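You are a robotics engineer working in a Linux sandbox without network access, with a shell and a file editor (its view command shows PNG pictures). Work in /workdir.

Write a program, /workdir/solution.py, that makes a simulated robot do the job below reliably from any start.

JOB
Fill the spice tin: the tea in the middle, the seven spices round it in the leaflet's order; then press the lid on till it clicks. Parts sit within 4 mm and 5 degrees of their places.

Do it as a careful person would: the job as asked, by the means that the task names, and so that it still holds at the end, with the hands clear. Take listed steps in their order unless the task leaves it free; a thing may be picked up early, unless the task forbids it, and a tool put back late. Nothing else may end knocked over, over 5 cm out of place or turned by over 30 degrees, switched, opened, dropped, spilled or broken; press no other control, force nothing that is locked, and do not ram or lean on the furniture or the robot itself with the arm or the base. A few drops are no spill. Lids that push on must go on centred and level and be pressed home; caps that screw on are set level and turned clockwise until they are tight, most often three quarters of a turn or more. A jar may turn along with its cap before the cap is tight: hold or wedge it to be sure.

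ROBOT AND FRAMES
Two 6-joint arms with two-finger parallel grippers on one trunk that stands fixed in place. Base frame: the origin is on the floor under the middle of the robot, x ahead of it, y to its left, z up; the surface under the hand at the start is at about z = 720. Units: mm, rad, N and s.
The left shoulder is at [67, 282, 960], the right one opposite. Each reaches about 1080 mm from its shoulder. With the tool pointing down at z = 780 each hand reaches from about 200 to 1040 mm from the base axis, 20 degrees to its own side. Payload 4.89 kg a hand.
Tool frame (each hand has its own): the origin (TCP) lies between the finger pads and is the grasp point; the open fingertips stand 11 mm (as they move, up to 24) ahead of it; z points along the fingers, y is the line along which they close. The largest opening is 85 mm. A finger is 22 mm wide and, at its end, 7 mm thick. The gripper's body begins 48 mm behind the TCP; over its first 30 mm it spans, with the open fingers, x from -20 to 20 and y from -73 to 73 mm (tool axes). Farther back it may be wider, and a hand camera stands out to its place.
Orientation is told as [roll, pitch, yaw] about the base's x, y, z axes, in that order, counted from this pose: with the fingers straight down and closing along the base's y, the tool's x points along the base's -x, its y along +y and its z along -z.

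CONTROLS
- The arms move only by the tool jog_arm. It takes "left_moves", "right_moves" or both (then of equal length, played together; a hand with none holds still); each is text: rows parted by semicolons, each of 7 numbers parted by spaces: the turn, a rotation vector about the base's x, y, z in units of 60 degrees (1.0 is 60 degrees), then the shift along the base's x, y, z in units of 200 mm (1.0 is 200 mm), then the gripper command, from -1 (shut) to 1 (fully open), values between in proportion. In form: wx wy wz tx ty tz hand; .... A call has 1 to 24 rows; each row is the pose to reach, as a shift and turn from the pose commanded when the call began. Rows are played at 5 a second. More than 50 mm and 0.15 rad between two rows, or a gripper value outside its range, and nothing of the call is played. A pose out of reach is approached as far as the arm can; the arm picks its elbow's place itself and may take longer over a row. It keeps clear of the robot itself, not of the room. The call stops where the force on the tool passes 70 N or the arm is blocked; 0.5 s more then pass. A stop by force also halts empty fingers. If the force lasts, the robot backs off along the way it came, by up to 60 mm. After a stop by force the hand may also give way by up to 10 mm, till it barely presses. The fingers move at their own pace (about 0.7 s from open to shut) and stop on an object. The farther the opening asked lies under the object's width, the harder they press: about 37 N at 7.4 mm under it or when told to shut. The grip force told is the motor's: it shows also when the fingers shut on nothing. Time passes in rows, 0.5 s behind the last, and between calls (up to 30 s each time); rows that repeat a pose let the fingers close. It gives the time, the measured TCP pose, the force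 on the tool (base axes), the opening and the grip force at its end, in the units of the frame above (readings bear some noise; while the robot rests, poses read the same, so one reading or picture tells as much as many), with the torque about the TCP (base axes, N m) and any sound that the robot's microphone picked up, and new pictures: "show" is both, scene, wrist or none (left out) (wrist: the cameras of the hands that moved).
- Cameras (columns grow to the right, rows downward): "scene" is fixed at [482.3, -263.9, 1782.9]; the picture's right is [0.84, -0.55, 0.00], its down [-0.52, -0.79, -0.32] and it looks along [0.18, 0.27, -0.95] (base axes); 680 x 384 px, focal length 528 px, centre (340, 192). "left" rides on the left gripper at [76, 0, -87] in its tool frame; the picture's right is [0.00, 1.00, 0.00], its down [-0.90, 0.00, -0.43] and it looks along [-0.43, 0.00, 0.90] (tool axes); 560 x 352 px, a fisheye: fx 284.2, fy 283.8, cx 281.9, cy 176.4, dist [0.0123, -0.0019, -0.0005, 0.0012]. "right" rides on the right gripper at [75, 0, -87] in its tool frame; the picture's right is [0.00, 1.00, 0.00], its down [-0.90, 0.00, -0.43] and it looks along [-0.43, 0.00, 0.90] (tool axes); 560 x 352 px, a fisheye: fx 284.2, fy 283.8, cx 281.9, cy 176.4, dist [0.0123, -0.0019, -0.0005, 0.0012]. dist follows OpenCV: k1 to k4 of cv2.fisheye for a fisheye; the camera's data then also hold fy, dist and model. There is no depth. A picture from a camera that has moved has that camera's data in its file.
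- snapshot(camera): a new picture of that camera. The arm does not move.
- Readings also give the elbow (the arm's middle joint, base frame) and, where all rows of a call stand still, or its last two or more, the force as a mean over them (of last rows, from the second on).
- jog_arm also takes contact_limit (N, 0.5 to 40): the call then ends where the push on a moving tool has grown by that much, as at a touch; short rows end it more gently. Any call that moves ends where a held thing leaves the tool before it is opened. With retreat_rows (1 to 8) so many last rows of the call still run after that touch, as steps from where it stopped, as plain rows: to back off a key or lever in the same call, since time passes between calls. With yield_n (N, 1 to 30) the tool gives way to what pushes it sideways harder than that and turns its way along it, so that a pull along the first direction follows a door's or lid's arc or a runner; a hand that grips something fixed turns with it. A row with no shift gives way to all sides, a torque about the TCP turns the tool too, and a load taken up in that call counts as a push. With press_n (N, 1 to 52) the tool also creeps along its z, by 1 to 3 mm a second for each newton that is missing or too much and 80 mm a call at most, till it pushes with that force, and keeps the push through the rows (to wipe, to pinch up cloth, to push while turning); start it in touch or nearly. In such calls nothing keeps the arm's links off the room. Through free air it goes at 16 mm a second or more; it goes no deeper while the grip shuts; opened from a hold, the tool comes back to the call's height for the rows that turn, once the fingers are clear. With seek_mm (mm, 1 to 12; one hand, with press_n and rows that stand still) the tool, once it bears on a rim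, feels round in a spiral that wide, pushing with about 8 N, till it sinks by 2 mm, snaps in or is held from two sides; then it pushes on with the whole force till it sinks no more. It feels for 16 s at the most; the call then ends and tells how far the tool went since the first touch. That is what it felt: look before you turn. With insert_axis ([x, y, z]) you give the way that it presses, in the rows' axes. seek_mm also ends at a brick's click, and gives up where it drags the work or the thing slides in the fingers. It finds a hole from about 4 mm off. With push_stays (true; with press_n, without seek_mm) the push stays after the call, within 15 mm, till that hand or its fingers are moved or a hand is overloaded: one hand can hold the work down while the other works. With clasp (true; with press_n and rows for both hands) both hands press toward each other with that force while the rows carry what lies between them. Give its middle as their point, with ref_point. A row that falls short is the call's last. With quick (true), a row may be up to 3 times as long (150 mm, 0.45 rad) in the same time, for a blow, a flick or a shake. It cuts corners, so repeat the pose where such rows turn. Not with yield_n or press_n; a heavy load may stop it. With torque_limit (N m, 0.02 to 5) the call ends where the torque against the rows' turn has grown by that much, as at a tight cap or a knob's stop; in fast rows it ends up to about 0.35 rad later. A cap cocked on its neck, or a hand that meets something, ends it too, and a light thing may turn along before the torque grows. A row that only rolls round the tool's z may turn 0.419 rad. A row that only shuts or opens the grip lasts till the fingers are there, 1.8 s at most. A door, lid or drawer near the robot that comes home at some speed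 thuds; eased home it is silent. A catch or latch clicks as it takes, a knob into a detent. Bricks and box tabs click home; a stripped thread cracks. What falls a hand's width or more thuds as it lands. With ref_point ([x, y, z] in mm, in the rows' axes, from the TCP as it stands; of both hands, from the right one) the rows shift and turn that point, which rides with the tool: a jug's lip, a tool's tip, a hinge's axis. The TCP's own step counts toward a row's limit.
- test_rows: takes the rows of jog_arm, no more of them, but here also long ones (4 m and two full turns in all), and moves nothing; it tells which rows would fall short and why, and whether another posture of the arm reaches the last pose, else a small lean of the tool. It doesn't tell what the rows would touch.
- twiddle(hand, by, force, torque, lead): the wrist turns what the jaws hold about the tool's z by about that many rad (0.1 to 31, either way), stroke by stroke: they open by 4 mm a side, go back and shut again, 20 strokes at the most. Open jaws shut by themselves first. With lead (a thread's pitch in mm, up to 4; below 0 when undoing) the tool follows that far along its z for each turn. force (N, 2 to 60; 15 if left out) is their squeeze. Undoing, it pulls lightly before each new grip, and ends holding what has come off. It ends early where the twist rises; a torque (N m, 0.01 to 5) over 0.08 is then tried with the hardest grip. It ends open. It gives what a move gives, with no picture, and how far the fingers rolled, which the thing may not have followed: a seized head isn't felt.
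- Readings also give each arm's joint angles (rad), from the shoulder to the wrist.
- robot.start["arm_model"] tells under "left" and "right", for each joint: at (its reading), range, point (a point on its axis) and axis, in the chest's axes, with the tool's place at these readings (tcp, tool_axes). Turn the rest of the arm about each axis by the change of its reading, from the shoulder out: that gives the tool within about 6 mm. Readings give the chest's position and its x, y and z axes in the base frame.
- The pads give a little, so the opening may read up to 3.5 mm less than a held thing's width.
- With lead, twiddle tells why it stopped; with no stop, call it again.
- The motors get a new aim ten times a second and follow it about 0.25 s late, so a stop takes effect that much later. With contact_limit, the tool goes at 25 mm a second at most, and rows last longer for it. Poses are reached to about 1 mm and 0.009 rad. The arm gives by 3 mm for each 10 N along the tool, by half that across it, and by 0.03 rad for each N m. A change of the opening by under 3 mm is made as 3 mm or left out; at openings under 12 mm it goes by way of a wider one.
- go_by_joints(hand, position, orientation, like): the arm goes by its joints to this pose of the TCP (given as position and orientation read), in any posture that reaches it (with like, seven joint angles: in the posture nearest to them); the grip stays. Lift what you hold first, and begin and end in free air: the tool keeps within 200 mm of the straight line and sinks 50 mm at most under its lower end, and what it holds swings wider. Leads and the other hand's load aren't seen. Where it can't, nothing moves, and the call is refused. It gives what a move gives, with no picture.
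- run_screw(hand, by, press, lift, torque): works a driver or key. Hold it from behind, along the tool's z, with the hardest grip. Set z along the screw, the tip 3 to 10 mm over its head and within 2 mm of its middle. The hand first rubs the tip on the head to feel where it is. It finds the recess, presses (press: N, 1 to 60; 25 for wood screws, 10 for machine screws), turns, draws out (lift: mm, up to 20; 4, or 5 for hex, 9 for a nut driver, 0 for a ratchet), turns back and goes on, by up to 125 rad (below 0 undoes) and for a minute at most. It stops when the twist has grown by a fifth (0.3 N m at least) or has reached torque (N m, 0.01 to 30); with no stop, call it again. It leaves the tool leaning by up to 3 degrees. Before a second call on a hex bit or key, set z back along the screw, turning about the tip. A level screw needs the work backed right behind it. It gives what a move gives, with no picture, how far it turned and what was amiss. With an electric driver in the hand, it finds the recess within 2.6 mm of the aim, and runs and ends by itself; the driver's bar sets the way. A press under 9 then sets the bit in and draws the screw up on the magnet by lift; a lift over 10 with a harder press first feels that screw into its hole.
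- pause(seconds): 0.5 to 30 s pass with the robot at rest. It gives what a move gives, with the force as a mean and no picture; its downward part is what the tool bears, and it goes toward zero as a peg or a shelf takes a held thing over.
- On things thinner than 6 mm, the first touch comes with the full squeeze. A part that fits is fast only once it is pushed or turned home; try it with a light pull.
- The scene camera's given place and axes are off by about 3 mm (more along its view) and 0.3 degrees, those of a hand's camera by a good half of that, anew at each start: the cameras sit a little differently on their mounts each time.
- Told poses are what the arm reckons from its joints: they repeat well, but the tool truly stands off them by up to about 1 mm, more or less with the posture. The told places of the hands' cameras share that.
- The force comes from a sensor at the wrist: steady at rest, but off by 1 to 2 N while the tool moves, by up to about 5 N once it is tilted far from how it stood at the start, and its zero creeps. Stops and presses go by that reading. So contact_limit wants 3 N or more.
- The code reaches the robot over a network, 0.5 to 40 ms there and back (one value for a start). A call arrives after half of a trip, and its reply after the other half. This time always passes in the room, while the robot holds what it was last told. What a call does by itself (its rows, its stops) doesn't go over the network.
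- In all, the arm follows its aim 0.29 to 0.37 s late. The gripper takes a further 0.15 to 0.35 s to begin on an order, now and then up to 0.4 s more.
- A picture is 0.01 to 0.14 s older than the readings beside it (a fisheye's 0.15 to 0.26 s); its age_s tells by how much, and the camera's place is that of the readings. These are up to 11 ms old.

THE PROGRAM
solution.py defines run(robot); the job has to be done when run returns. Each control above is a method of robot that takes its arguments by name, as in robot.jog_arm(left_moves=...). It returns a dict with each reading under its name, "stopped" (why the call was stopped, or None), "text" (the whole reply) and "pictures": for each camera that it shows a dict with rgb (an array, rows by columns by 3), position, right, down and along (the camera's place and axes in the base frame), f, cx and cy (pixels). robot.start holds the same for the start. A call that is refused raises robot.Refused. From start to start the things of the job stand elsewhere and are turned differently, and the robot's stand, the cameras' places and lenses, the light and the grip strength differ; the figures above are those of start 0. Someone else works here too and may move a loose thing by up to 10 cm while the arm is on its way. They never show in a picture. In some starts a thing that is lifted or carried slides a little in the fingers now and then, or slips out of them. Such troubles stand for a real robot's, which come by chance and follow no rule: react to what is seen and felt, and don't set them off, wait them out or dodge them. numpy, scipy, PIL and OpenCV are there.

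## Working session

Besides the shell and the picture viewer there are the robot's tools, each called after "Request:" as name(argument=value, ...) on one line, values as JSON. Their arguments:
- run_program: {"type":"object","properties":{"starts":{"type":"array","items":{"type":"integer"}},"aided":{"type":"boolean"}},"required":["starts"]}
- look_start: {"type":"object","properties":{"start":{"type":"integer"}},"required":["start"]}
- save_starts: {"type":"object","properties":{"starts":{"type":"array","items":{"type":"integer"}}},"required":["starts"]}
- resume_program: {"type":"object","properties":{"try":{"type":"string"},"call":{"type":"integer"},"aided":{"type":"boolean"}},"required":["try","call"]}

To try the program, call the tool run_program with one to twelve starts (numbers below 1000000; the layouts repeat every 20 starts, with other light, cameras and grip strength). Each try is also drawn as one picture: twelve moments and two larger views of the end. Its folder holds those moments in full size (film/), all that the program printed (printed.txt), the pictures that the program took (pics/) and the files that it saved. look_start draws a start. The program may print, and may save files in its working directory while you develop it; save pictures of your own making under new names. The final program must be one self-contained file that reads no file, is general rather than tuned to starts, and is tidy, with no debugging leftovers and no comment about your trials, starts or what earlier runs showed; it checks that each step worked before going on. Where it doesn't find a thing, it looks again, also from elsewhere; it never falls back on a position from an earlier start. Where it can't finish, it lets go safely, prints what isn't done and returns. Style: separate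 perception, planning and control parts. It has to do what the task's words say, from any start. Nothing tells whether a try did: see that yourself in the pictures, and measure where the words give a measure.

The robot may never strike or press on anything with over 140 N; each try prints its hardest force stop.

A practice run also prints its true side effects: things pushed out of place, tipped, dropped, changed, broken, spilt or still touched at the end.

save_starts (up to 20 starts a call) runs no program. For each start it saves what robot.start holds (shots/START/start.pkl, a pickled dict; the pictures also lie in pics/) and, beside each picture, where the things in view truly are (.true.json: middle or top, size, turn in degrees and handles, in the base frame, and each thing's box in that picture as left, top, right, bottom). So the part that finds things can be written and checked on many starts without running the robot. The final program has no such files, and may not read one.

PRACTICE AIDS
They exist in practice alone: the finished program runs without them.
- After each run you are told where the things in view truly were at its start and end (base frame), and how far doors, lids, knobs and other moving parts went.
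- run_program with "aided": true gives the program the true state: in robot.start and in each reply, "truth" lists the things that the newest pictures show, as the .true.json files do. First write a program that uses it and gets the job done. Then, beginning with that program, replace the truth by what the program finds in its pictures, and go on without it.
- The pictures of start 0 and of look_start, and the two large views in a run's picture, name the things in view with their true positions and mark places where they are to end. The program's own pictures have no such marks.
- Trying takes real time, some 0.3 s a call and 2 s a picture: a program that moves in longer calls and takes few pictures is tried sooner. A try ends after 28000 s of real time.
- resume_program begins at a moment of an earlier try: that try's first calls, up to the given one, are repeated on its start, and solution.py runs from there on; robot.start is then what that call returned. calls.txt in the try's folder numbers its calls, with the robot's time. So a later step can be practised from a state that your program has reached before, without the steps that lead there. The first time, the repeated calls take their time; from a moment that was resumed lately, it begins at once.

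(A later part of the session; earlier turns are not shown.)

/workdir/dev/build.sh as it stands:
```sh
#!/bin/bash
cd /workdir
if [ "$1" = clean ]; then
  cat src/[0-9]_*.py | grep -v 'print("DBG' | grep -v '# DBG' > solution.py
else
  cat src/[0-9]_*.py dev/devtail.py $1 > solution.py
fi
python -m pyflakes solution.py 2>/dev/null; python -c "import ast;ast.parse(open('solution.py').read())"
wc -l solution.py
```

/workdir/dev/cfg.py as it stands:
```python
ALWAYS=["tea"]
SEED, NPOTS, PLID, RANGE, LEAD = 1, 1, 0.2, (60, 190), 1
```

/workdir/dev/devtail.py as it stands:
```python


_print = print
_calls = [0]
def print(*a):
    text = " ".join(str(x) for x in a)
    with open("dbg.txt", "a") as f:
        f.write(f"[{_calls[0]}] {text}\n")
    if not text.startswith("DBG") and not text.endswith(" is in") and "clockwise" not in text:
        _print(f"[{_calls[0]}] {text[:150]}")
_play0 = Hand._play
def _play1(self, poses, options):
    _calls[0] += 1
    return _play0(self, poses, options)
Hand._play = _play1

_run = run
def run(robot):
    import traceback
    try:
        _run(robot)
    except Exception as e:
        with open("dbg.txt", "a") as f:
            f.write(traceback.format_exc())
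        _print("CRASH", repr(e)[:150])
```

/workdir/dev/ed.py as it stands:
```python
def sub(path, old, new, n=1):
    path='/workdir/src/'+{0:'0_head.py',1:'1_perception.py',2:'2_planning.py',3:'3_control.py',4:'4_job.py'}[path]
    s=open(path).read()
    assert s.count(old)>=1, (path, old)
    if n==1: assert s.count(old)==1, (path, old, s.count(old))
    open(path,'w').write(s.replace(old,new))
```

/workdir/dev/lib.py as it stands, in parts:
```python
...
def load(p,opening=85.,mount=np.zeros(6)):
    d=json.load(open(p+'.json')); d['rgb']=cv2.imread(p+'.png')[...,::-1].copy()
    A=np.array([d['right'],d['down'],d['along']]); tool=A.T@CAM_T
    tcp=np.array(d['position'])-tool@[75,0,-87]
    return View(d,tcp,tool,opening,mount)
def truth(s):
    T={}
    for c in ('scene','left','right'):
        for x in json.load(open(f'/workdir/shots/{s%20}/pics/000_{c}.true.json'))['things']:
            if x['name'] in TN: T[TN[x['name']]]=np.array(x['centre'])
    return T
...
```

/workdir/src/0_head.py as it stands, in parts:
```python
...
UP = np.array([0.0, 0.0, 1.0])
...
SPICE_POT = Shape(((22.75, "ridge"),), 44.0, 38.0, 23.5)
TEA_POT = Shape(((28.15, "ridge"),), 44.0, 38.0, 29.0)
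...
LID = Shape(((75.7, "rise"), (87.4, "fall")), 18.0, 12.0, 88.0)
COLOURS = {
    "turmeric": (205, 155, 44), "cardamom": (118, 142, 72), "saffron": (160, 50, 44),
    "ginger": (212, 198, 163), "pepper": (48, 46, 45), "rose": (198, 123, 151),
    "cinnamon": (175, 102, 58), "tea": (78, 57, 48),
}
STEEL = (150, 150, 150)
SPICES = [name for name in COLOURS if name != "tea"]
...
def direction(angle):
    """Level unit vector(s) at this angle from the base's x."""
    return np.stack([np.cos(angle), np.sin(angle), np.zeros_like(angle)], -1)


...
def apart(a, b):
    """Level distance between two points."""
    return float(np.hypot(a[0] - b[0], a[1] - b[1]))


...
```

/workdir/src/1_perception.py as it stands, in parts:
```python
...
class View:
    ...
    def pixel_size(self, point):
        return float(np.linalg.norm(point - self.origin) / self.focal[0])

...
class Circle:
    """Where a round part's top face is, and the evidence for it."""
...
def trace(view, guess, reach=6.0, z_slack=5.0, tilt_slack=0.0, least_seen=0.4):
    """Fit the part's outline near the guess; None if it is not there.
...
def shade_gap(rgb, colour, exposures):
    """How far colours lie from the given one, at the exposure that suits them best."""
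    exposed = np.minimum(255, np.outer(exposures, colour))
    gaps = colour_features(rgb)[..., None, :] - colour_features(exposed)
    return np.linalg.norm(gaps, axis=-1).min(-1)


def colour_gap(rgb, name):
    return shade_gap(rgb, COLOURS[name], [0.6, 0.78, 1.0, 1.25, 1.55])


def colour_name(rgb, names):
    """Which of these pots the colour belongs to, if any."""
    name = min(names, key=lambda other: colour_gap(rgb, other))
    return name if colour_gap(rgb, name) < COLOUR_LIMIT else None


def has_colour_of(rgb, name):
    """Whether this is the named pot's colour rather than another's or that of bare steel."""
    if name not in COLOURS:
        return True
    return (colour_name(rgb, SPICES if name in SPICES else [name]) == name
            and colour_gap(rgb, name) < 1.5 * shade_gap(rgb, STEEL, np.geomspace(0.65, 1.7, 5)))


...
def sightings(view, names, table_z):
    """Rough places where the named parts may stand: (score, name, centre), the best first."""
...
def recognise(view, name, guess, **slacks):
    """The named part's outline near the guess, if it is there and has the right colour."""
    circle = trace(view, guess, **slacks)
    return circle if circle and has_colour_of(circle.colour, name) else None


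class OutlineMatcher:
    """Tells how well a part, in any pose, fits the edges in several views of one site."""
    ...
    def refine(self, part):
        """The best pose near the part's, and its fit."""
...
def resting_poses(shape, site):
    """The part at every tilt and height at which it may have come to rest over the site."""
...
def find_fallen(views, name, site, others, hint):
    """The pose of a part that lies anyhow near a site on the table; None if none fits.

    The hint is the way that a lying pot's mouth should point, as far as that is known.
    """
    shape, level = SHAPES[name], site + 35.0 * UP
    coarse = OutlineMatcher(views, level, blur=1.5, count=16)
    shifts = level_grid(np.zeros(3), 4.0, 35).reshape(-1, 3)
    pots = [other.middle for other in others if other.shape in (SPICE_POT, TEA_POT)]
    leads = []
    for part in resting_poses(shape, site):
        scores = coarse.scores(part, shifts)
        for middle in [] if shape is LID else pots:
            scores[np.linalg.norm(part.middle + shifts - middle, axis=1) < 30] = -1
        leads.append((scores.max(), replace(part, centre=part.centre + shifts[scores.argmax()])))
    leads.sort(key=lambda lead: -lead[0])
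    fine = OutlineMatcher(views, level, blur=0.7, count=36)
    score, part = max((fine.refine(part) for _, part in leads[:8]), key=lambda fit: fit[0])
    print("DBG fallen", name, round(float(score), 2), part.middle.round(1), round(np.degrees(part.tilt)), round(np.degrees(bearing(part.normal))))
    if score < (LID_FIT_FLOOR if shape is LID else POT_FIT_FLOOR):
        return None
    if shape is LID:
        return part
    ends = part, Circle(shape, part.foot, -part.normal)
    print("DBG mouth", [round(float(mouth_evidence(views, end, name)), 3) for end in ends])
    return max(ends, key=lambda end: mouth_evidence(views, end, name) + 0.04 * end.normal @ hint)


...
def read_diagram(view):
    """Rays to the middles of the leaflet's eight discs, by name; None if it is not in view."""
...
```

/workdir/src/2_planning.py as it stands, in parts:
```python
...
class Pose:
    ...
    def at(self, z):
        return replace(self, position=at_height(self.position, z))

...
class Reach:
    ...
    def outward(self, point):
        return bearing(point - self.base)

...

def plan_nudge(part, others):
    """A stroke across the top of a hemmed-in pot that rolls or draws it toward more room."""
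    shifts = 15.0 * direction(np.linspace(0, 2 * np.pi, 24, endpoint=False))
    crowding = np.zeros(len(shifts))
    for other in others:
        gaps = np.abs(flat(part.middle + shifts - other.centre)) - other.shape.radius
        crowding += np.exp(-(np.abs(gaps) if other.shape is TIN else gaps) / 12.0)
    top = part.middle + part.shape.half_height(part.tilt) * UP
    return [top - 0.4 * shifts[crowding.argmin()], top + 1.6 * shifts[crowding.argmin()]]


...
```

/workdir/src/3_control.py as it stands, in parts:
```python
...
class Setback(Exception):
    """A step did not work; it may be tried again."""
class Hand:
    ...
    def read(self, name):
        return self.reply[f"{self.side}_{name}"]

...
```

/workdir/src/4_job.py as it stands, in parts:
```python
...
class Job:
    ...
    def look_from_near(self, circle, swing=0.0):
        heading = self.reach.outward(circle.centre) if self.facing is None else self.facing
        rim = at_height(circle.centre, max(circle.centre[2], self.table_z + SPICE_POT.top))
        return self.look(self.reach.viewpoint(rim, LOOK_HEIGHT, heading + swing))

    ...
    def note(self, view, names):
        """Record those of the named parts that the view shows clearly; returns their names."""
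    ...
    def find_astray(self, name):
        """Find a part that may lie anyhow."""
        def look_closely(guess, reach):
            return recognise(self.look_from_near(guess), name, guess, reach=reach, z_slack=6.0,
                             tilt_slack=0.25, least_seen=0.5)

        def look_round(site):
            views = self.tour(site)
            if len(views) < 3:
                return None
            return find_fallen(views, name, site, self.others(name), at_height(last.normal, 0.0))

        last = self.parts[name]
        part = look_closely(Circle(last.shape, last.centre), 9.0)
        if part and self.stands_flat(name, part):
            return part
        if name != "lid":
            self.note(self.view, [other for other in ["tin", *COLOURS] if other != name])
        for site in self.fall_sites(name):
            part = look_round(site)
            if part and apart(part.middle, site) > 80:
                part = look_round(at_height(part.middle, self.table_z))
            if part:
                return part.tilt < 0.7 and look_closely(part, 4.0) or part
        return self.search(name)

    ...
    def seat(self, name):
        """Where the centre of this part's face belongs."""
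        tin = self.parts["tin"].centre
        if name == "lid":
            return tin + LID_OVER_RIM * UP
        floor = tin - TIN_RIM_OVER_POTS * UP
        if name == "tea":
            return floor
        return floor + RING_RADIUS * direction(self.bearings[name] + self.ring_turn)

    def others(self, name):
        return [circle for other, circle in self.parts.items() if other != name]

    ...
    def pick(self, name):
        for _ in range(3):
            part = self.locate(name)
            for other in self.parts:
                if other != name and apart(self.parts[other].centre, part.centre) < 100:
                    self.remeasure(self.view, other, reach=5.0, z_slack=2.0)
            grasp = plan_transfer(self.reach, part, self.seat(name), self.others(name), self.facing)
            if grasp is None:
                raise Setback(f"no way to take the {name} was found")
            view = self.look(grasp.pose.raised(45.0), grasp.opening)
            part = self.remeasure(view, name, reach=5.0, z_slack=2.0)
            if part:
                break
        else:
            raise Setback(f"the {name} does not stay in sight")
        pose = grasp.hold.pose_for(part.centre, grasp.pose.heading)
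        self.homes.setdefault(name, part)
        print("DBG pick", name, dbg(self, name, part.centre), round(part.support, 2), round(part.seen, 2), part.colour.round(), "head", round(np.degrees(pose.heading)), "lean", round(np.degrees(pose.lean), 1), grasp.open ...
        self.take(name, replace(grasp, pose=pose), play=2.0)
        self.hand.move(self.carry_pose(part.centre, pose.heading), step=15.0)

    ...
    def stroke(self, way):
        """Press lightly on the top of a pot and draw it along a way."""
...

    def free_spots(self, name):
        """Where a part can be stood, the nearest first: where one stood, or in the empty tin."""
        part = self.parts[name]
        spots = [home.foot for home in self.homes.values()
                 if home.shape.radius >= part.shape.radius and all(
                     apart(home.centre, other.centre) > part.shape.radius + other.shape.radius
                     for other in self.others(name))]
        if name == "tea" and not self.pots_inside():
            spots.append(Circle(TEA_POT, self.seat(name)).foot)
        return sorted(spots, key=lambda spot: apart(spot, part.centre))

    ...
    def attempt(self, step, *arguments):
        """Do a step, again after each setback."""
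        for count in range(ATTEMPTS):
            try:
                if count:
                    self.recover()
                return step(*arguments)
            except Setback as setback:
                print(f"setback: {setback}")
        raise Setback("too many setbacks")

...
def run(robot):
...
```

View /tmp/s.png

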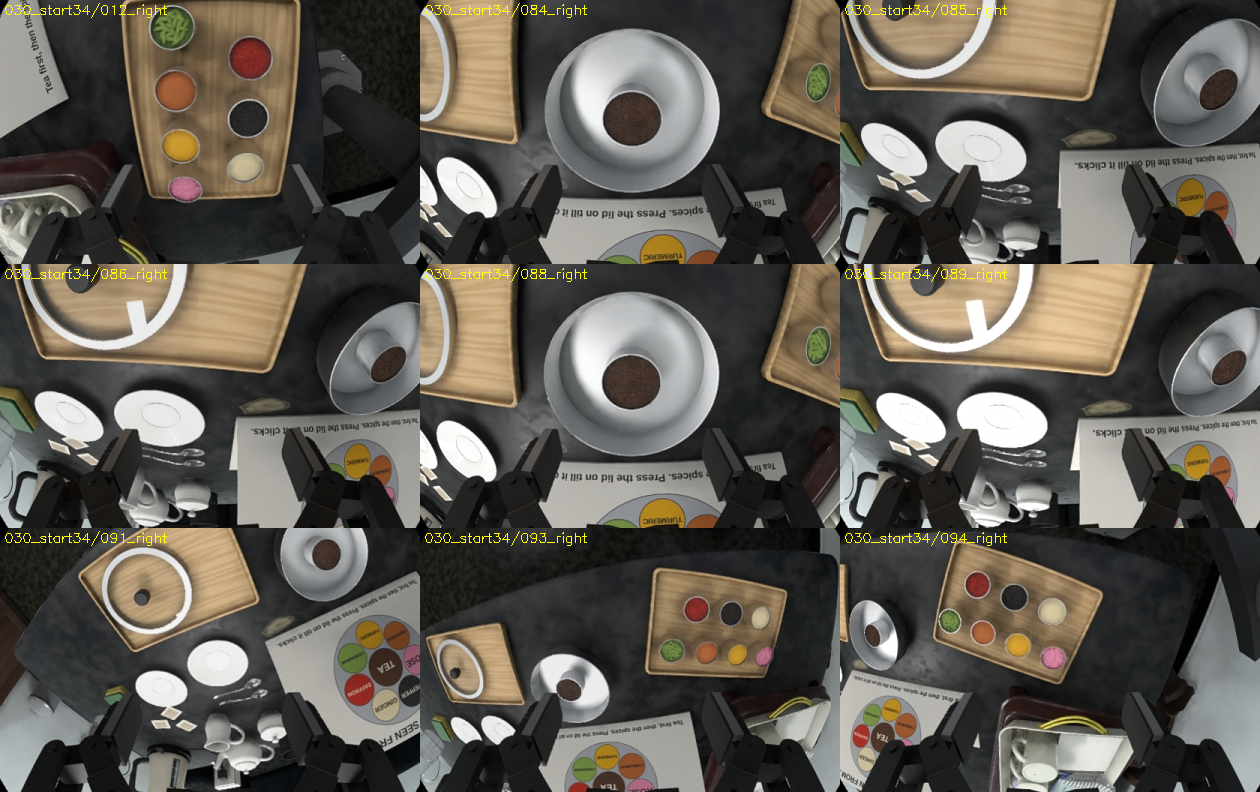

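```bash
cd /workdir; sed -n 55,136p src/1_perception.py; sed -n 205,245p src/1_perception.py; sed -n 278,318p src/1_perception.py; export OMP_NUM_THREADS=1; python3 - <<'E'
exec(open('/workdir/dev/lib.py').read())
for k in ('034','085','086','089','091'):
    v=load(f'/workdir/runs/030_start34/pics/{k}_right')
    for sc,n,c in sightings(v,['ginger'],720)[:3]:
        r=recognise(v,'ginger',Circle(SPICE_POT,c),z_slack=8.0,reach=5*v.pixel_size(c),least_seen=0.5)
        print(k,round(sc,2),c.round(),r and (r.centre.round(1),r.colour.round(),round(r.support,2),round(r.seen,2),[round(colour_gap(r.colour,x),3) for x in ['ginger']], shade_gap(r.colour,STEEL,(0.2,2))))
E
```

```text
        return float(np.linalg.norm(point - self.origin) / self.focal[0])

    def hide(self, points):
        """Mark the picture as blocked by the convex body with these corners."""
        hull = cv2.convexHull(np.round(self.project(points)).astype(np.int32))
        cv2.fillConvexPoly(self.free, hull, 0)
        cv2.polylines(self.free, [hull], True, 0, 5)

    def _hide_gripper(self, opening):
        tip, half = tip_ahead(opening), opening / 2
        # Each body is a list of cross-sections: (z, inner y, outer y, half of the x width).
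        pad = [(tip, half, half + 8, 11.5), (tip - 38, half, half + 13, 11.5)]
        link = [(tip - 30, half + 4, half + 14, 14), (tip - 42, half - 2, half + 34, 19),
                (-62, 5, 73, 20)]
        for body in (pad, link):
            for side in (-1, 1):
                corners = [(sign * x, side * y, z) for z, inner, outer, x in body
                           for y in (inner, outer) for sign in (-1, 1)]
                self.hide(self.tcp + np.array(corners) @ self.tool.T)
        palm = [(x, y, z) for x in (-20, 20) for y in (-40, 0, 40) for z in (-48, -70)]
        self.hide(self.tcp + np.array(palm, float) @ self.tool.T)

    def _remove_cast(self):
        """Balance the colours by the dark grey of the gripper; burnt-out ones stay so."""
        gripper = self.rgb[3:-3, 3:-3][self.free[3:-3, 3:-3] == 0]
        brightness = gripper.sum(1)
        low, high = np.percentile(brightness, [10, 45])
        grey = gripper[(brightness >= low) & (brightness <= high)].mean(0) + 5
        balanced = np.minimum(255, self.rgb * grey.mean() / grey)
        burnt = np.clip((self.rgb - 240) / 15, 0, 1)
        self.rgb = balanced + burnt * (255 - balanced)


@dataclass
class Circle:
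    """Where a round part's top face is, and the evidence for it."""
    shape: Shape
    centre: np.ndarray
    normal: np.ndarray = field(default_factory=UP.copy)
    support: float = 0.0        # share of the outline in sight that was found
    seen: float = 0.0           # share of the whole outline that was found
    rays: np.ndarray = None     # to the outline's points, in the camera's axes
    radii: np.ndarray = None    # of the edges that those points lie on
    colour: np.ndarray = None

    @classmethod
    def round_middle(cls, shape, middle, normal):
        return cls(shape, middle + shape.height / 2 * normal, normal)

    @property
    def tilt(self):
        return float(np.arccos(np.clip(self.normal[2], -1, 1)))

    @property
    def foot(self):
        return self.centre - self.shape.height * self.normal

    @property
    def middle(self):
        return (self.centre + self.foot) / 2

    def spokes(self, count):
        """Unit vectors all round, in the face's plane."""
        first = unit(np.cross([0.0, 1.0, 0.0] if abs(self.normal[1]) < 0.9 else UP, self.normal))
        angles = np.linspace(0, 2 * np.pi, count, endpoint=False)[:, None]
        return np.cos(angles) * first + np.sin(angles) * np.cross(self.normal, first)

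    def corners(self):
        rim = self.shape.radius * self.spokes(24)
        return np.vstack([self.centre + rim, self.foot + rim])


SPOKES = 96
STEPS_PER_PIXEL = 4
EDGE_FLOOR = 0.12
EDGE_FULL = 0.6
SPOT_FLOOR = 0.35
COLOUR_LIMIT = 0.07
LEVEL_PLAY = 3.5
POT_FIT_FLOOR = 0.6
LID_FIT_FLOOR = 1.0

    hits = origin + rays * (((centre - origin) @ normal) / (rays @ normal))[:, None]
    return np.linalg.norm(hits - centre, axis=1) - radii


def trace(view, guess, reach=6.0, z_slack=5.0, tilt_slack=0.0, least_seen=0.4):
    """Fit the part's outline near the guess; None if it is not there.

    The slacks say how far its height and its tilt may differ from the guess.
    """
    circle = best_shift(view, guess, reach)
    sideways = guess.spokes(4)[:2]
    weights = 5.0 / np.array([z_slack, tilt_slack, tilt_slack]).clip(1e-4)

    def pose(x):
        return x[:3], unit(guess.normal + x[3:] @ sideways)

    x = np.r_[circle.centre, 0.0, 0.0]
    for window in (3.5, 2.5, 2.0):
        rays, radii, scales, in_sight = edge_points(view, circle, window)
        if len(rays) < 12:
            return None

        def misfits(x):
            noise = 0.3 * scales + 0.003 * guess.shape.radius
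            return radial_error(view.origin, rays @ view.axes, radii, *pose(x)) / noise

        def errors(x):
            misfit = misfits(x)
            softened = np.sign(misfit) * np.sqrt(np.log1p(misfit ** 2))
            return np.r_[softened, weights * [x[2] - guess.centre[2], x[3], x[4]]]

        x = least_squares(errors, x, x_scale=[1, 1, 1, 0.02, 0.02], max_nfev=30, ftol=1e-4).x
        circle = Circle(guess.shape, *pose(x))
    good = np.abs(misfits(x)) < 2.0
    circle = replace(circle, support=good.sum() / in_sight, rays=rays[good], radii=radii[good],
                     seen=good.sum() / (SPOKES * len(guess.shape.edges)))
    if circle.support < 0.6 or circle.seen < least_seen:
        return None
    return replace(circle, colour=inside_colour(view, circle))




def inside_colour(view, circle):
    """The colour of what a pot holds, or of what lies within another part's outline."""
    rings = circle.shape.radius * np.linspace(0.1, 0.6, 6)[:, None, None]
    colours, free = view.sample(circle.centre - 2 * circle.normal + rings * circle.spokes(24))
    return np.median(colours[free] if free.sum() > 20 else colours.reshape(-1, 3), axis=0)


def colour_features(rgb):
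    """Two chroma values and, counting for less, the brightness."""
    root = np.sqrt(np.asarray(rgb, float) + 8)
    share = root / root.sum(-1, keepdims=True)
    return np.stack([share[..., 0] - share[..., 1], share[..., 1] - share[..., 2],
                     0.15 * np.log(root.sum(-1))], -1)


def shade_gap(rgb, colour, exposures):
    """How far colours lie from the given one, at the exposure that suits them best."""
    exposed = np.minimum(255, np.outer(exposures, colour))
    gaps = colour_features(rgb)[..., None, :] - colour_features(exposed)
    return np.linalg.norm(gaps, axis=-1).min(-1)


def colour_gap(rgb, name):
    return shade_gap(rgb, COLOURS[name], [0.6, 0.78, 1.0, 1.25, 1.55])


def colour_name(rgb, names):
    """Which of these pots the colour belongs to, if any."""
    name = min(names, key=lambda other: colour_gap(rgb, other))
    return name if colour_gap(rgb, name) < COLOUR_LIMIT else None


def has_colour_of(rgb, name):
    """Whether this is the named pot's colour rather than another's or that of bare steel."""
    if name not in COLOURS:
        return True
    return (colour_name(rgb, SPICES if name in SPICES else [name]) == name
            and colour_gap(rgb, name) < 1.5 * shade_gap(rgb, STEEL, np.geomspace(0.65, 1.7, 5)))

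034 0.6 [1091. -120.  764.] None
034 0.52 [619.  57. 764.] None
034 0.38 [697.  63. 764.] None
085 0.6 [1107. -144.  764.] (array([1101.7, -146.4,  771.7]), array([220., 229., 241.], dtype=float32), np.float64(0.7), np.float64(0.6), [np.float64(0.014)], np.float64(0.013109982650953504))
085 0.49 [1030. -309.  764.] None
085 0.45 [1201. -238.  764.] (array([1195.4, -237.8,  765.5]), array([222., 232., 244.], dtype=float32), np.float64(0.66), np.float64(0.66), [np.float64(0.014)], np.float64(0.012626309237894377))
086 0.61 [1107. -150.  764.] (array([1103.2, -152.9,  770.5]), array([224., 233., 245.], dtype=float32), np.float64(0.72), np.float64(0.72), [np.float64(0.013)], np.float64(0.012459712562006038))
086 0.46 [1029. -311.  764.] None
086 0.43 [1200. -243.  764.] (array([1195.7, -243.8,  765.1]), array([226., 236., 248.], dtype=float32), np.float64(0.62), np.float64(0.62), [np.float64(0.013)], np.float64(0.01193571220102251))
089 0.43 [1032. -309.  764.] None
091 0.58 [1329. -210.  764.] None
091 0.39 [ 970. -267.  764.] None
091 0.38 [1101. -300.  764.] None
```

```bash
cd /workdir; cat runs/*/dbg.txt runs/*/printed.txt 2>/dev/null | grep "DBG pick ginger" | sed 's/.*ginger [^ ]* //; s/ head.*//' | sort -u -k3 | awk '{print}' | tr '\n' ';' | cut -c1-3500; echo; export OMP_NUM_THREADS=1; python3 - <<'E'
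exec(open('/workdir/dev/lib.py').read())
# ginger colours in every wrist picture of the calibration phase of all runs
from multiprocessing import Pool
def one(run):
    s=int(run.split('start')[1]); T=truth(s); out=[]
    for p in sorted(glob.glob(run+'/pics/0[01]?_right.png'))[1:8]:
        v=load(p[:-4]); c=T['ginger']+19*UP
        if np.linalg.norm(v.origin-c)>480: continue
        r=trace(v,Circle(SPICE_POT,c),reach=6.0,least_seen=0.5)
        if r: out.append((s,p[-13:-10],r.colour,r.support))
    return out
runs={int(r.split('start')[1]):r for r in sorted(glob.glob('/workdir/runs/*_start*'))}
res=sum(map(one,runs.values()),[])
pickle.dump(res,open('/tmp/ginger.pkl','wb'))
res.sort(key=lambda r:r[2][0]-r[2][2])
for r in res[:25]: print(r[0],r[1],r[2].round(),round(r[3],2))
print(len(res), np.percentile([r[3] for r in res],[1,5,20,50]))
E
```

```text
161.3 764.5] 0.9 0.9 [221. 206. 166.];193.5 763.4] 0.96 0.96 [189. 177. 142.];161.8 763.2] 0.98 0.98 [202. 188. 152.];193.3 765.1] 0.99 0.99 [192. 179. 143.];193.5 763.4] 1.0 1.0 [191. 178. 143.];0.9 0.9 [175. 171. 141.];1.0 1.0 [180. 169. 137.];0.99 0.99 [181. 171. 136.];0.98 0.98 [183. 171. 138.];0.97 0.97 [183. 171. 139.];1.0 1.0 [183. 172. 140.];1.0 1.0 [185. 172. 138.];0.98 0.98 [187. 173. 142.];0.95 0.95 [187. 175. 144.];0.99 0.99 [188. 175. 142.];0.97 0.97 [188. 177. 141.];0.95 0.95 [192. 181. 148.];0.97 0.97 [192. 189. 158.];0.97 0.97 [193. 183. 148.];0.97 0.97 [195. 178. 141.];0.98 0.98 [196. 180. 142.];0.95 0.95 [196. 183. 146.];0.94 0.94 [196. 184. 152.];1.0 1.0 [197. 190. 154.];0.95 0.95 [197. 195. 162.];0.96 0.96 [198. 180. 142.];0.97 0.97 [198. 185. 149.];1.0 1.0 [198. 197. 164.];1.0 1.0 [199. 185. 150.];0.98 0.98 [201. 188. 151.];0.95 0.95 [201. 189. 153.];0.94 0.94 [202. 180. 135.];0.96 0.96 [203. 199.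 165.];0.89 0.89 [204. 178. 136.];0.98 0.98 [204. 190. 154.];0.99 0.99 [204. 191. 154.];0.98 0.98 [204. 196. 160.];0.75 0.75 [204. 208. 214.];0.95 0.95 [206. 201. 166.];0.94 0.94 [207. 193. 155.];0.99 0.99 [209. 202. 167.];0.95 0.95 [209. 207. 171.];0.96 0.96 [210. 197. 159.];1.0 1.0 [210. 200. 164.];0.94 0.94 [212. 202. 164.];1.0 1.0 [213. 209. 173.];0.98 0.98 [214. 200. 161.];0.96 0.96 [215. 202. 164.];0.99 0.99 [219. 198. 158.];0.95 0.95 [219. 205. 162.];0.89 0.89 [222. 203. 154.];1.0 1.0 [222. 207. 169.];1.0 1.0 [222. 217. 181.];1.0 1.0 [224. 210. 170.];0.99 0.99 [224. 217. 179.];1.0 1.0 [225. 210. 170.];0.99 0.99 [226. 211. 170.];0.94 0.94 [227. 206. 157.];0.99 0.99 [229. 212. 171.];0.91 0.91 [230. 208. 161.];0.99 0.99 [231. 216. 167.];1.0 1.0 [232. 218. 176.];1.0 1.0 [234. 218. 176.];1.0 1.0 [238. 225. 184.];0.99 0.99 [239. 222. 176.];1.0 1.0 [240. 226. 183.];1.0 1.0 [254. 239. 194.];1.0 1.0 [255. 243. 197.];0.98 0.98 [255. 244. 197.];0.98 0.98 [255. 255. 207.];0.99 0.99 [255. 255. 216.];1.0 1.0 [255. 255. 218.];0.8 0.8 [255. 255. 255.];

13 011 [255. 255. 248.] 1.0
13 007 [255. 255. 240.] 1.0
23 009 [182. 175. 147.] 1.0
22 009 [190. 184. 153.] 1.0
19 010 [197. 190. 159.] 1.0
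19 011 [187. 182. 149.] 0.99
11 004 [255. 255. 216.] 0.69
12 011 [188. 179. 148.] 1.0
4 009 [202. 194. 162.] 1.0
2 010 [184. 174. 143.] 1.0
3 012 [213. 207. 173.] 1.0
3 010 [217. 210. 175.] 1.0
33 009 [255. 255. 213.] 1.0
7 011 [197. 191. 155.] 1.0
47 011 [196. 188. 154.] 1.0
10 010 [204. 197. 161.] 1.0
9 009 [189. 179. 146.] 1.0
18 010 [189. 178. 145.] 1.0
33 006 [255. 255. 211.] 1.0
8 010 [205. 195. 161.] 1.0
23 006 [197. 186. 153.] 1.0
3 006 [223. 214. 179.] 1.0
34 010 [202. 191. 157.] 1.0
33 011 [255. 255. 209.] 1.0
6 010 [207. 197. 161.] 1.0
162 [0.64 0.78 1.   1.  ]
```

```bash
cd /workdir; cat > /tmp/e.py <<'E'
exec(open('/workdir/dev/ed.py').read())
sub(1,'''    exposed = np.minimum(255, np.outer(exposures, colour))
''','''    ceiling = np.where(np.asarray(rgb) < BURNT_OUT, np.inf, 255.0)[..., None, :]
    exposed = np.minimum(ceiling, np.outer(exposures, colour))
''')
sub(1,'''np.clip((self.rgb - 240) / 15, 0, 1)''','''np.clip((self.rgb - 240) / 15, 0, 1)''')
sub(1,'''COLOUR_LIMIT = 0.07
''','''COLOUR_LIMIT = 0.07
BURNT_OUT = 248
''')
sub(1,'''    pots = [other.middle for other in others if other.shape in (SPICE_POT, TEA_POT)]
    leads = []
    for part in resting_poses(shape, site):
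        scores = coarse.scores(part, shifts)
        for middle in [] if shape is LID else pots:
            scores[np.linalg.norm(part.middle + shifts - middle, axis=1) < 30] = -1
        leads.append((scores.max(), replace(part, centre=part.centre + shifts[scores.argmax()])))
    leads.sort(key=lambda lead: -lead[0])
    fine = OutlineMatcher(views, level, blur=0.7, count=36)
    score, part = max((fine.refine(part) for _, part in leads[:8]), key=lambda fit: fit[0])
''','''    pots = np.reshape([other.middle for other in others
                       if shape is not LID and other.shape in (SPICE_POT, TEA_POT)], (-1, 3))

    def free(middles):
        return (np.linalg.norm(middles[..., None, :] - pots, axis=-1) > 30).all(-1)

    leads = []
    for part in resting_poses(shape, site):
        scores = coarse.scores(part, shifts) * free(part.middle + shifts)
        leads.append((scores.max(), replace(part, centre=part.centre + shifts[scores.argmax()])))
    leads.sort(key=lambda lead: -lead[0])
    fine = OutlineMatcher(views, level, blur=0.7, count=36)
    fits = [fine.refine(part) for _, part in leads[:8]]
    score, part = max(((score * free(part.middle), part) for score, part in fits),
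                      key=lambda fit: fit[0])
''')
sub(4,'''            self.note(self.view, [other for other in ["tin", *COLOURS] if other != name])
''','''            self.note(self.view, [other for other, circle in self.parts.items() if other not in (
                name, "lid") and apart(circle.centre, last.centre) < 200])
''')
E
python3 /tmp/e.py; export OMP_NUM_THREADS=1 OPENBLAS_NUM_THREADS=1; python3 - <<'E'
exec(open('/workdir/dev/lib.py').read())
res=pickle.load(open('/tmp/ginger.pkl','rb'))
print([ (r[0],r[2]) for r in res if not has_colour_of(r[2],'ginger')], max(colour_gap(r[2],'ginger') for r in res))
for c in [(220,229,241),(226,236,248),(204,208,214),(255,255,255),(240,240,240),(235,233,225),(250,252,255),(200,197,190)]: print(c,has_colour_of(np.array(c,float),'ginger'))
E
ls dev; grep -h "DBG pick" runs/*/dbg.txt | sed 's/.*DBG pick \([a-z]*\) .* \[\([^]]*\)\] head.*/\1 \2/' | sort -u > /tmp/cols.txt; python3 - <<'E'
exec(open('/workdir/dev/lib.py').read())
import collections; W=collections.defaultdict(list)
for l in open('/tmp/cols.txt'):
    n,*c=l.split(); c=np.array([float(x) for x in c])
    if n in COLOURS:
        W[n].append(float(colour_gap(c,n)))
        if not has_colour_of(c,n): print('rej',n,c)
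print({n:(len(w),round(max(w),3)) for n,w in W.items()})
E
```

```text
[] 0.015723341470251465
(220, 229, 241) False
(226, 236, 248) False
(204, 208, 214) False
(255, 255, 255) False
(240, 240, 240) False
(235, 233, 225) False
(250, 252, 255) False
(200, 197, 190) False
a.png
b.png
base.py
build.sh
cam.py
cfg.py
det.pkl
devtail.py
e1.py
e2.py
e3.py
e4.py
ed.py
exp_drag.py
exp_drop.py
exp_lean.py
exp_slip.py
fall.py
finder.py
lib.py
log.sh
m0.png
m1.png
m2.png
m3.png
mont.py
pics.py
sheet.py
t.py
t10.py
t11.py
t12.py
t13.py
t14.py
t15.py
t16.py
t17.py
t18.py
t19.py
t2.py
t20.py
t3.py
t4.py
t5.py
t6.py
t7.py
t8.py
t9.py
rej ginger [204. 208. 214.]
rej ginger [255. 255. 255.]
{'cardamom': (44, 0.014), 'cinnamon': (38, 0.017), 'ginger': (48, 0.038), 'pepper': (34, 0.017), 'rose': (35, 0.018), 'saffron': (43, 0.022), 'tea': (53, 0.023), 'turmeric': (40, 0.022)}
```

```bash
cd /workdir; cat > /tmp/e.py <<'E'
exec(open('/workdir/dev/ed.py').read())
sub(1,'''    return (colour_name(rgb, SPICES if name in SPICES else [name]) == name
            and colour_gap(rgb, name) < 1.5 * shade_gap(rgb, STEEL, np.geomspace(0.65, 1.7, 5)))
''','''    steel_gap = np.inf if burnt_out(rgb) else shade_gap(rgb, STEEL, np.geomspace(0.65, 1.7, 5))
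    return (colour_name(rgb, SPICES if name in SPICES else [name]) == name
            and colour_gap(rgb, name) < 1.5 * steel_gap)
''')
sub(1,'''def has_colour_of(rgb, name):''','''def burnt_out(rgb):
    """Whether the colour is too bright to tell the palest spice from steel."""
    return np.min(rgb) >= BURNT_OUT


def has_colour_of(rgb, name):''')
sub(4,'''            return recognise(self.look_from_near(guess), name, guess, reach=reach, z_slack=6.0,
                             tilt_slack=0.25, least_seen=0.5)
''','''            face = recognise(self.look_from_near(guess), name, guess, reach=reach, z_slack=6.0,
                             tilt_slack=0.25, least_seen=0.5)
            return None if face and name in COLOURS and burnt_out(face.colour) else face
''')
E
python3 /tmp/e.py; grep -n "has_colour_of\|colour_gap\|shade_gap\|colour_name" src/*.py | cut -c1-150; sed -n '/^def mouth_evidence/,/^def find_fallen/p' src/1_perception.py; sed -n '/^def trace_held/,/^def inside_colour/p' src/1_perception.py; sed -n '/^def fit_mount/,$p' src/1_perception.py
```

```text
src/1_perception.py:296:def shade_gap(rgb, colour, exposures):
src/1_perception.py:304:def colour_gap(rgb, name):
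src/1_perception.py:305:    return shade_gap(rgb, COLOURS[name], [0.6, 0.78, 1.0, 1.25, 1.55])
src/1_perception.py:308:def colour_name(rgb, names):
src/1_perception.py:310:    name = min(names, key=lambda other: colour_gap(rgb, other))
src/1_perception.py:311:    return name if colour_gap(rgb, name) < COLOUR_LIMIT else None
src/1_perception.py:319:def has_colour_of(rgb, name):
src/1_perception.py:323:    steel_gap = np.inf if burnt_out(rgb) else shade_gap(rgb, STEEL, np.geomspace(0.65, 1.7, 5))
src/1_perception.py:324:    return (colour_name(rgb, SPICES if name in SPICES else [name]) == name
src/1_perception.py:325:            and colour_gap(rgb, name) < 1.5 * steel_gap)
src/1_perception.py:371:                      if SHAPES[name] is shape and has_colour_of(colour, name)]
src/1_perception.py:378:    return circle if circle and has_colour_of(circle.colour, name) else None
src/1_perception.py:460:            gaps = (shade_gap(colours, STEEL, np.geomspace(0.4, 1.7, 6))
src/1_perception.py:461:                    - shade_gap(colours, COLOURS[name], np.geomspace(0.15, 1.5, 9)))
src/1_perception.py:528:    gaps = np.stack([colour_gap(smooth, name) for name in COLOURS])
src/1_perception.py:580:        gaps = np.stack([colour_gap(shades, name) for name in SPICES]) * ~hidden
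src/4_job.py:402:            if circle and (name == "tin" or colour_gap(circle.colour, name) < 2 * COLOUR_LIMIT):
def mouth_evidence(views, pot, name):
    """Above zero if the pot's face shows its contents, below zero if it shows bare steel."""
    evidence = 0.0
    spokes = pot.spokes(48)
    for view in views:
        sight = unit(view.origin - pot.centre)
        squareness = sight @ pot.normal
        near_side = spokes[np.argsort(spokes @ sight)[-9:]]
        radii = pot.shape.radius * np.linspace(0.55, 0.85, 4)[:, None, None]
        colours, free = view.sample(pot.centre + radii * near_side)
        if squareness > 0.2 and free.all():
            gaps = (shade_gap(colours, STEEL, np.geomspace(0.4, 1.7, 6))
                    - shade_gap(colours, COLOURS[name], np.geomspace(0.15, 1.5, 9)))
            evidence += squareness * np.median(gaps)
    return evidence


def find_fallen(views, name, site, others, hint):
def trace_held(view, expected):
    """The outline of a held part, which may have slid or swung between the fingers."""
    best = None
    for swing in (0.0, 0.2, -0.2, 0.4, -0.4):
        normal = turn(swing * view.tool[:, 1]) @ expected.normal
        for sag in (0.0, 4.0, 8.0, 12.0, -4.0):
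            guess = Circle(expected.shape, expected.centre - sag * UP, normal)
            circle = trace(view, guess, reach=8.0, z_slack=10.0, tilt_slack=0.25, least_seen=0.35)
            if circle and (best is None or circle.seen > best.seen):
                best = circle
            if best and best.support > 0.9:
                return best
    return best if best and best.support > 0.7 else None


def steadied(view, circle, expected):
    """A held part's distance is less sure than its direction, and it slides mostly downward."""
    sight = unit(circle.centre - view.origin)
    ahead = unit(at_height(sight, 0.0))
    excess = (circle.centre - expected.centre) @ ahead / (sight @ ahead)
    if circle.shape is LID or abs(excess) > LEVEL_PLAY:
        return circle
    return replace(circle, centre=circle.centre - 0.75 * excess * sight)


def inside_colour(view, circle):
def fit_mount(observations):
    """Find how the camera sits on the hand from pots that it saw from several sides.

    Takes (view, name, circle) triples; returns the mount's error (shift and turn in the
    camera's axes), the height of the pots' rims and the typical misfit.
    """
    names = sorted({name for _, name, _ in observations})
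    places = [np.median([c.centre[:2] for _, n, c in observations if n == name], axis=0)
              for name in names]
    rim_z = np.median([circle.centre[2] for _, _, circle in observations])
    spread = np.array([3.0, 3.0, 3.0, 0.006, 0.006, 0.006])

    def errors(x):
        misfits = []
        for view, name, circle in observations:
            origin, axes = view.mounted(x[:6])
            centre = np.r_[x[7:].reshape(-1, 2)[names.index(name)], x[6]]
            misfits.append(
                radial_error(origin, circle.rays[::3] @ axes, circle.radii[::3], centre, UP))
        return np.concatenate(misfits + [0.3 * x[:6] / spread])

    fit = least_squares(errors, np.r_[np.zeros(6), rim_z, np.ravel(places)],
                        loss="soft_l1", f_scale=0.3, x_scale="jac")
    return fit.x[:6], fit.x[6], float(np.median(np.abs(fit.fun)))


def colour_discs(view):
    """Round patches of the pots' colours: (name, ray to the middle, angular radius)."""
    smooth = cv2.medianBlur(view.rgb.astype(np.uint8), 3)
    gaps = np.stack([colour_gap(smooth, name) for name in COLOURS])
    discs = []
    for index, name in enumerate(COLOURS):
        mask = (gaps.argmin(0) == index) & (gaps[index] < COLOUR_LIMIT) & (view.free > 0)
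        mask = cv2.morphologyEx(mask.astype(np.uint8), cv2.MORPH_OPEN, np.ones((3, 3)))
        mask = cv2.morphologyEx(mask, cv2.MORPH_CLOSE, np.ones((9, 9)))
        for outline in cv2.findContours(mask, cv2.RETR_LIST, cv2.CHAIN_APPROX_NONE)[0]:
            hull = cv2.convexHull(outline)
            moments = cv2.moments(hull)
            area = moments["m00"]
            if 120 < area < 8000 and 4 * np.pi * area / cv2.arcLength(hull, True) ** 2 > 0.88:
                middle = np.array([moments["m10"], moments["m01"]]) / area
                discs.append((name, view.rays(middle) @ view.axes,
                              np.sqrt(area / np.pi) / view.focal[0]))
    return discs


def read_diagram(view):
    """Rays to the middles of the leaflet's eight discs, by name; None if it is not in view."""
    discs = colour_discs(view)
    pitch = 2 * np.pi / len(SPICES)
    for _, axis, size in (disc for disc in discs if disc[0] == "tea"):
        first = unit(np.cross(view.axes[1], axis))
        frame = np.array([first, np.cross(axis, first), axis])
        ring = np.array([(frame @ ray)[:2] / (ray @ axis) for name, ray, radius in discs
                         if name != "tea" and 0.55 * size < radius < 1.15 * size
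                         and 1.4 * size < np.linalg.norm(ray - axis) < 2.7 * size])
        if len(ring) < 4:
            continue
        angles = np.arctan2(ring[:, 1], ring[:, 0])
        phase = np.angle(np.exp(1j * len(SPICES) * angles).sum()) / len(SPICES)
        slots = np.rint((angles - phase) / pitch)
        if len(set(slots % len(SPICES))) < 4:
            continue
        warp, _ = cv2.findHomography(np.vstack([direction(slots * pitch)[:, :2], [0, 0]]),
                                     np.vstack([ring, [0, 0]]))
        if warp is None:
            continue

        def rays(drawn):
            seen = np.concatenate([drawn[..., :2], np.ones_like(drawn[..., :1])], -1) @ warp.T
            seen = (seen / seen[..., 2:]) @ frame
            return seen / np.linalg.norm(seen, axis=-1, keepdims=True)

        middles = direction(pitch * np.arange(len(SPICES)))
        patch = 0.27 * direction(np.linspace(0, 2 * np.pi, 24, endpoint=False))
        colours, free = view.sample(view.origin + 100 * rays(middles[:, None] + patch))
        hidden = free.mean(1) < 0.4
        if hidden.sum() > 1:
            continue
        free[hidden] = True
        shades = np.nanmedian(np.where(free[..., None], colours, np.nan), axis=1)
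        gaps = np.stack([colour_gap(shades, name) for name in SPICES]) * ~hidden
        spices, slots = linear_sum_assignment(gaps)
        if gaps[spices, slots].max() < COLOUR_LIMIT:
            return {"tea": rays(np.zeros(3)),
                    **{SPICES[i]: rays(middles[k]) for i, k in zip(spices, slots)}}
    return None


def lay_out_diagram(first, second):
    """Where the spices belong, from two (view, rays) readings of the leaflet.

    The diagram is located in space and tipped flat. Returns each spice's bearing from the
    tea and the way that a reader of the leaflet faces, or None if the readings disagree.
    """
    (view_a, rays_a), (view_b, rays_b) = first, second
    points = {}
    for name in rays_a:
        pair = np.column_stack([rays_a[name], -rays_b[name]])
        along = np.linalg.lstsq(pair, view_b.origin - view_a.origin, rcond=None)[0]
        ends = view_a.origin + along[0] * rays_a[name], view_b.origin + along[1] * rays_b[name]
        if np.linalg.norm(ends[0] - ends[1]) > 6 or along.min() < 0:
            return None
        points[name] = np.mean(ends, axis=0)
    middle = np.mean(list(points.values()), axis=0)
    spokes = np.array([points[name] for name in SPICES]) - middle
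    normal = np.linalg.svd(spokes)[2][2]
    normal *= np.sign(normal @ (view_a.origin - middle))
    angles = np.angle(flat(Rotation.align_vectors(UP, normal)[0].apply(spokes)))
    pitch = 2 * np.pi / len(SPICES)
    phase = np.angle(np.exp(1j * len(SPICES) * angles).sum()) / len(SPICES)
    even = phase + pitch * np.rint((angles - phase) / pitch)
    if np.abs(even - angles).max() > 0.25 * pitch:
        return None
    return dict(zip(SPICES, even)), bearing(-normal)
```

```bash
cd /workdir; export OMP_NUM_THREADS=1 OPENBLAS_NUM_THREADS=1; nproc; cat > dev/t21.py <<'E'
exec(open('/workdir/dev/lib.py').read())
from multiprocessing import Pool
def one(run):
    global BURNT_OUT
    out=[]
    for p in sorted(glob.glob(run+'/pics/0[012]?_right.json')):
        d=json.load(open(p))
        if not (d['position'][2]>1020 and d['along'][2]>-0.62): continue
        v=load(p[:-5]); r=[]
        for b in (-1,248):
            BURNT_OUT=b; r.append(read_diagram(v))
        same = r[0] and r[1] and max(np.linalg.norm(r[0][n]-r[1][n]) for n in r[0])
        out.append((run[-11:],p[-14:-11],bool(r[0]),bool(r[1]),same and round(float(same),4)))
    return out
runs={int(r.split('start')[1]):r for r in sorted(glob.glob('/workdir/runs/*_start*')) if len(glob.glob(r+'/pics/*'))>40}
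with Pool(4) as P: res=sum(P.map(one,list(runs.values())),[])
print(len(res),sum(r[2] for r in res),sum(r[3] for r in res),max(r[4] or 0 for r in res))
print([r for r in res if not (r[2] and r[3])])
E
python3 dev/t21.py
```

```text
1
88 87 87 0.0007
[('030_start34', '018', False, False, None)]
```

```bash
cd /workdir; cat > /tmp/e.py <<'E'
exec(open('/workdir/dev/ed.py').read())
sub(4,'''            if grasp is None:
                raise Setback(f"no way to take the {name} was found")
''','''            if grasp is None:
                self.make_room(name)
                continue
''')
sub(4,'''            raise Setback(f"the {name} does not stay in sight")
''','''            raise Setback(f"the {name} could not be approached")
''')
sub(4,'''            if name == "lid":
                raise Setback("no way to take the lid as it lies was found")
            print(f"there is no room for the fingers beside the {name}; nudging it")
            self.stroke(plan_nudge(part, others))
            return
''','''            self.make_room(name)
            return
''')
sub(4,'''    def free_spots(self, name):''','''    def make_room(self, name):
        """Shift a pot that the fingers cannot get at."""
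        if name == "lid":
            raise Setback("no way to take the lid as it lies was found")
        print(f"the fingers cannot get at the {name}; nudging it")
        self.stroke(plan_nudge(self.reach, self.parts[name], self.others(name)))

    def free_spots(self, name):''')
sub(2,'''def plan_nudge(part, others):
    """A stroke across the top of a hemmed-in pot that rolls or draws it toward more room."""
    shifts = 15.0 * direction(np.linspace(0, 2 * np.pi, 24, endpoint=False))
    crowding = np.zeros(len(shifts))
''','''def plan_nudge(reach, part, others):
    """A stroke across a pot's top that rolls or draws it toward more room, or else nearer."""
    shifts = 15.0 * direction(np.linspace(0, 2 * np.pi, 24, endpoint=False))
    crowding = 0.002 * shifts @ direction(reach.outward(part.middle))
''')
sub(4,'''        """Do a step, again after each setback."""''','''        """Do a step, again after each setback; a fit that breaks down counts as one."""''')
sub(4,'''            except Setback as setback:
                print(f"setback: {setback}")''','''            except (Setback, ValueError, cv2.error) as setback:
                print(f"setback: {setback}")''')
E
python3 /tmp/e.py; cat > dev/exp_nudge.py <<'E'


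_pt, _pr = plan_transfer, plan_rescue
_n = {"t": 0, "r": 0}
def plan_transfer(*a):
    _n["t"] += 1
    return None if _n["t"] in (1, 4, 9) else _pt(*a)
def plan_rescue(*a):
    _n["r"] += 1
    return None if _n["r"] % 2 else _pr(*a)
E
printf 'ALWAYS=[]\nSEED, NPOTS, PLID, RANGE, LEAD = 2, 2, 0.0, (30, 200), 1\n' > dev/cfg.py; dev/build.sh "dev/exp_slip.py dev/exp_nudge.py dev/cfg.py"
```

```text
1975 solution.py
```

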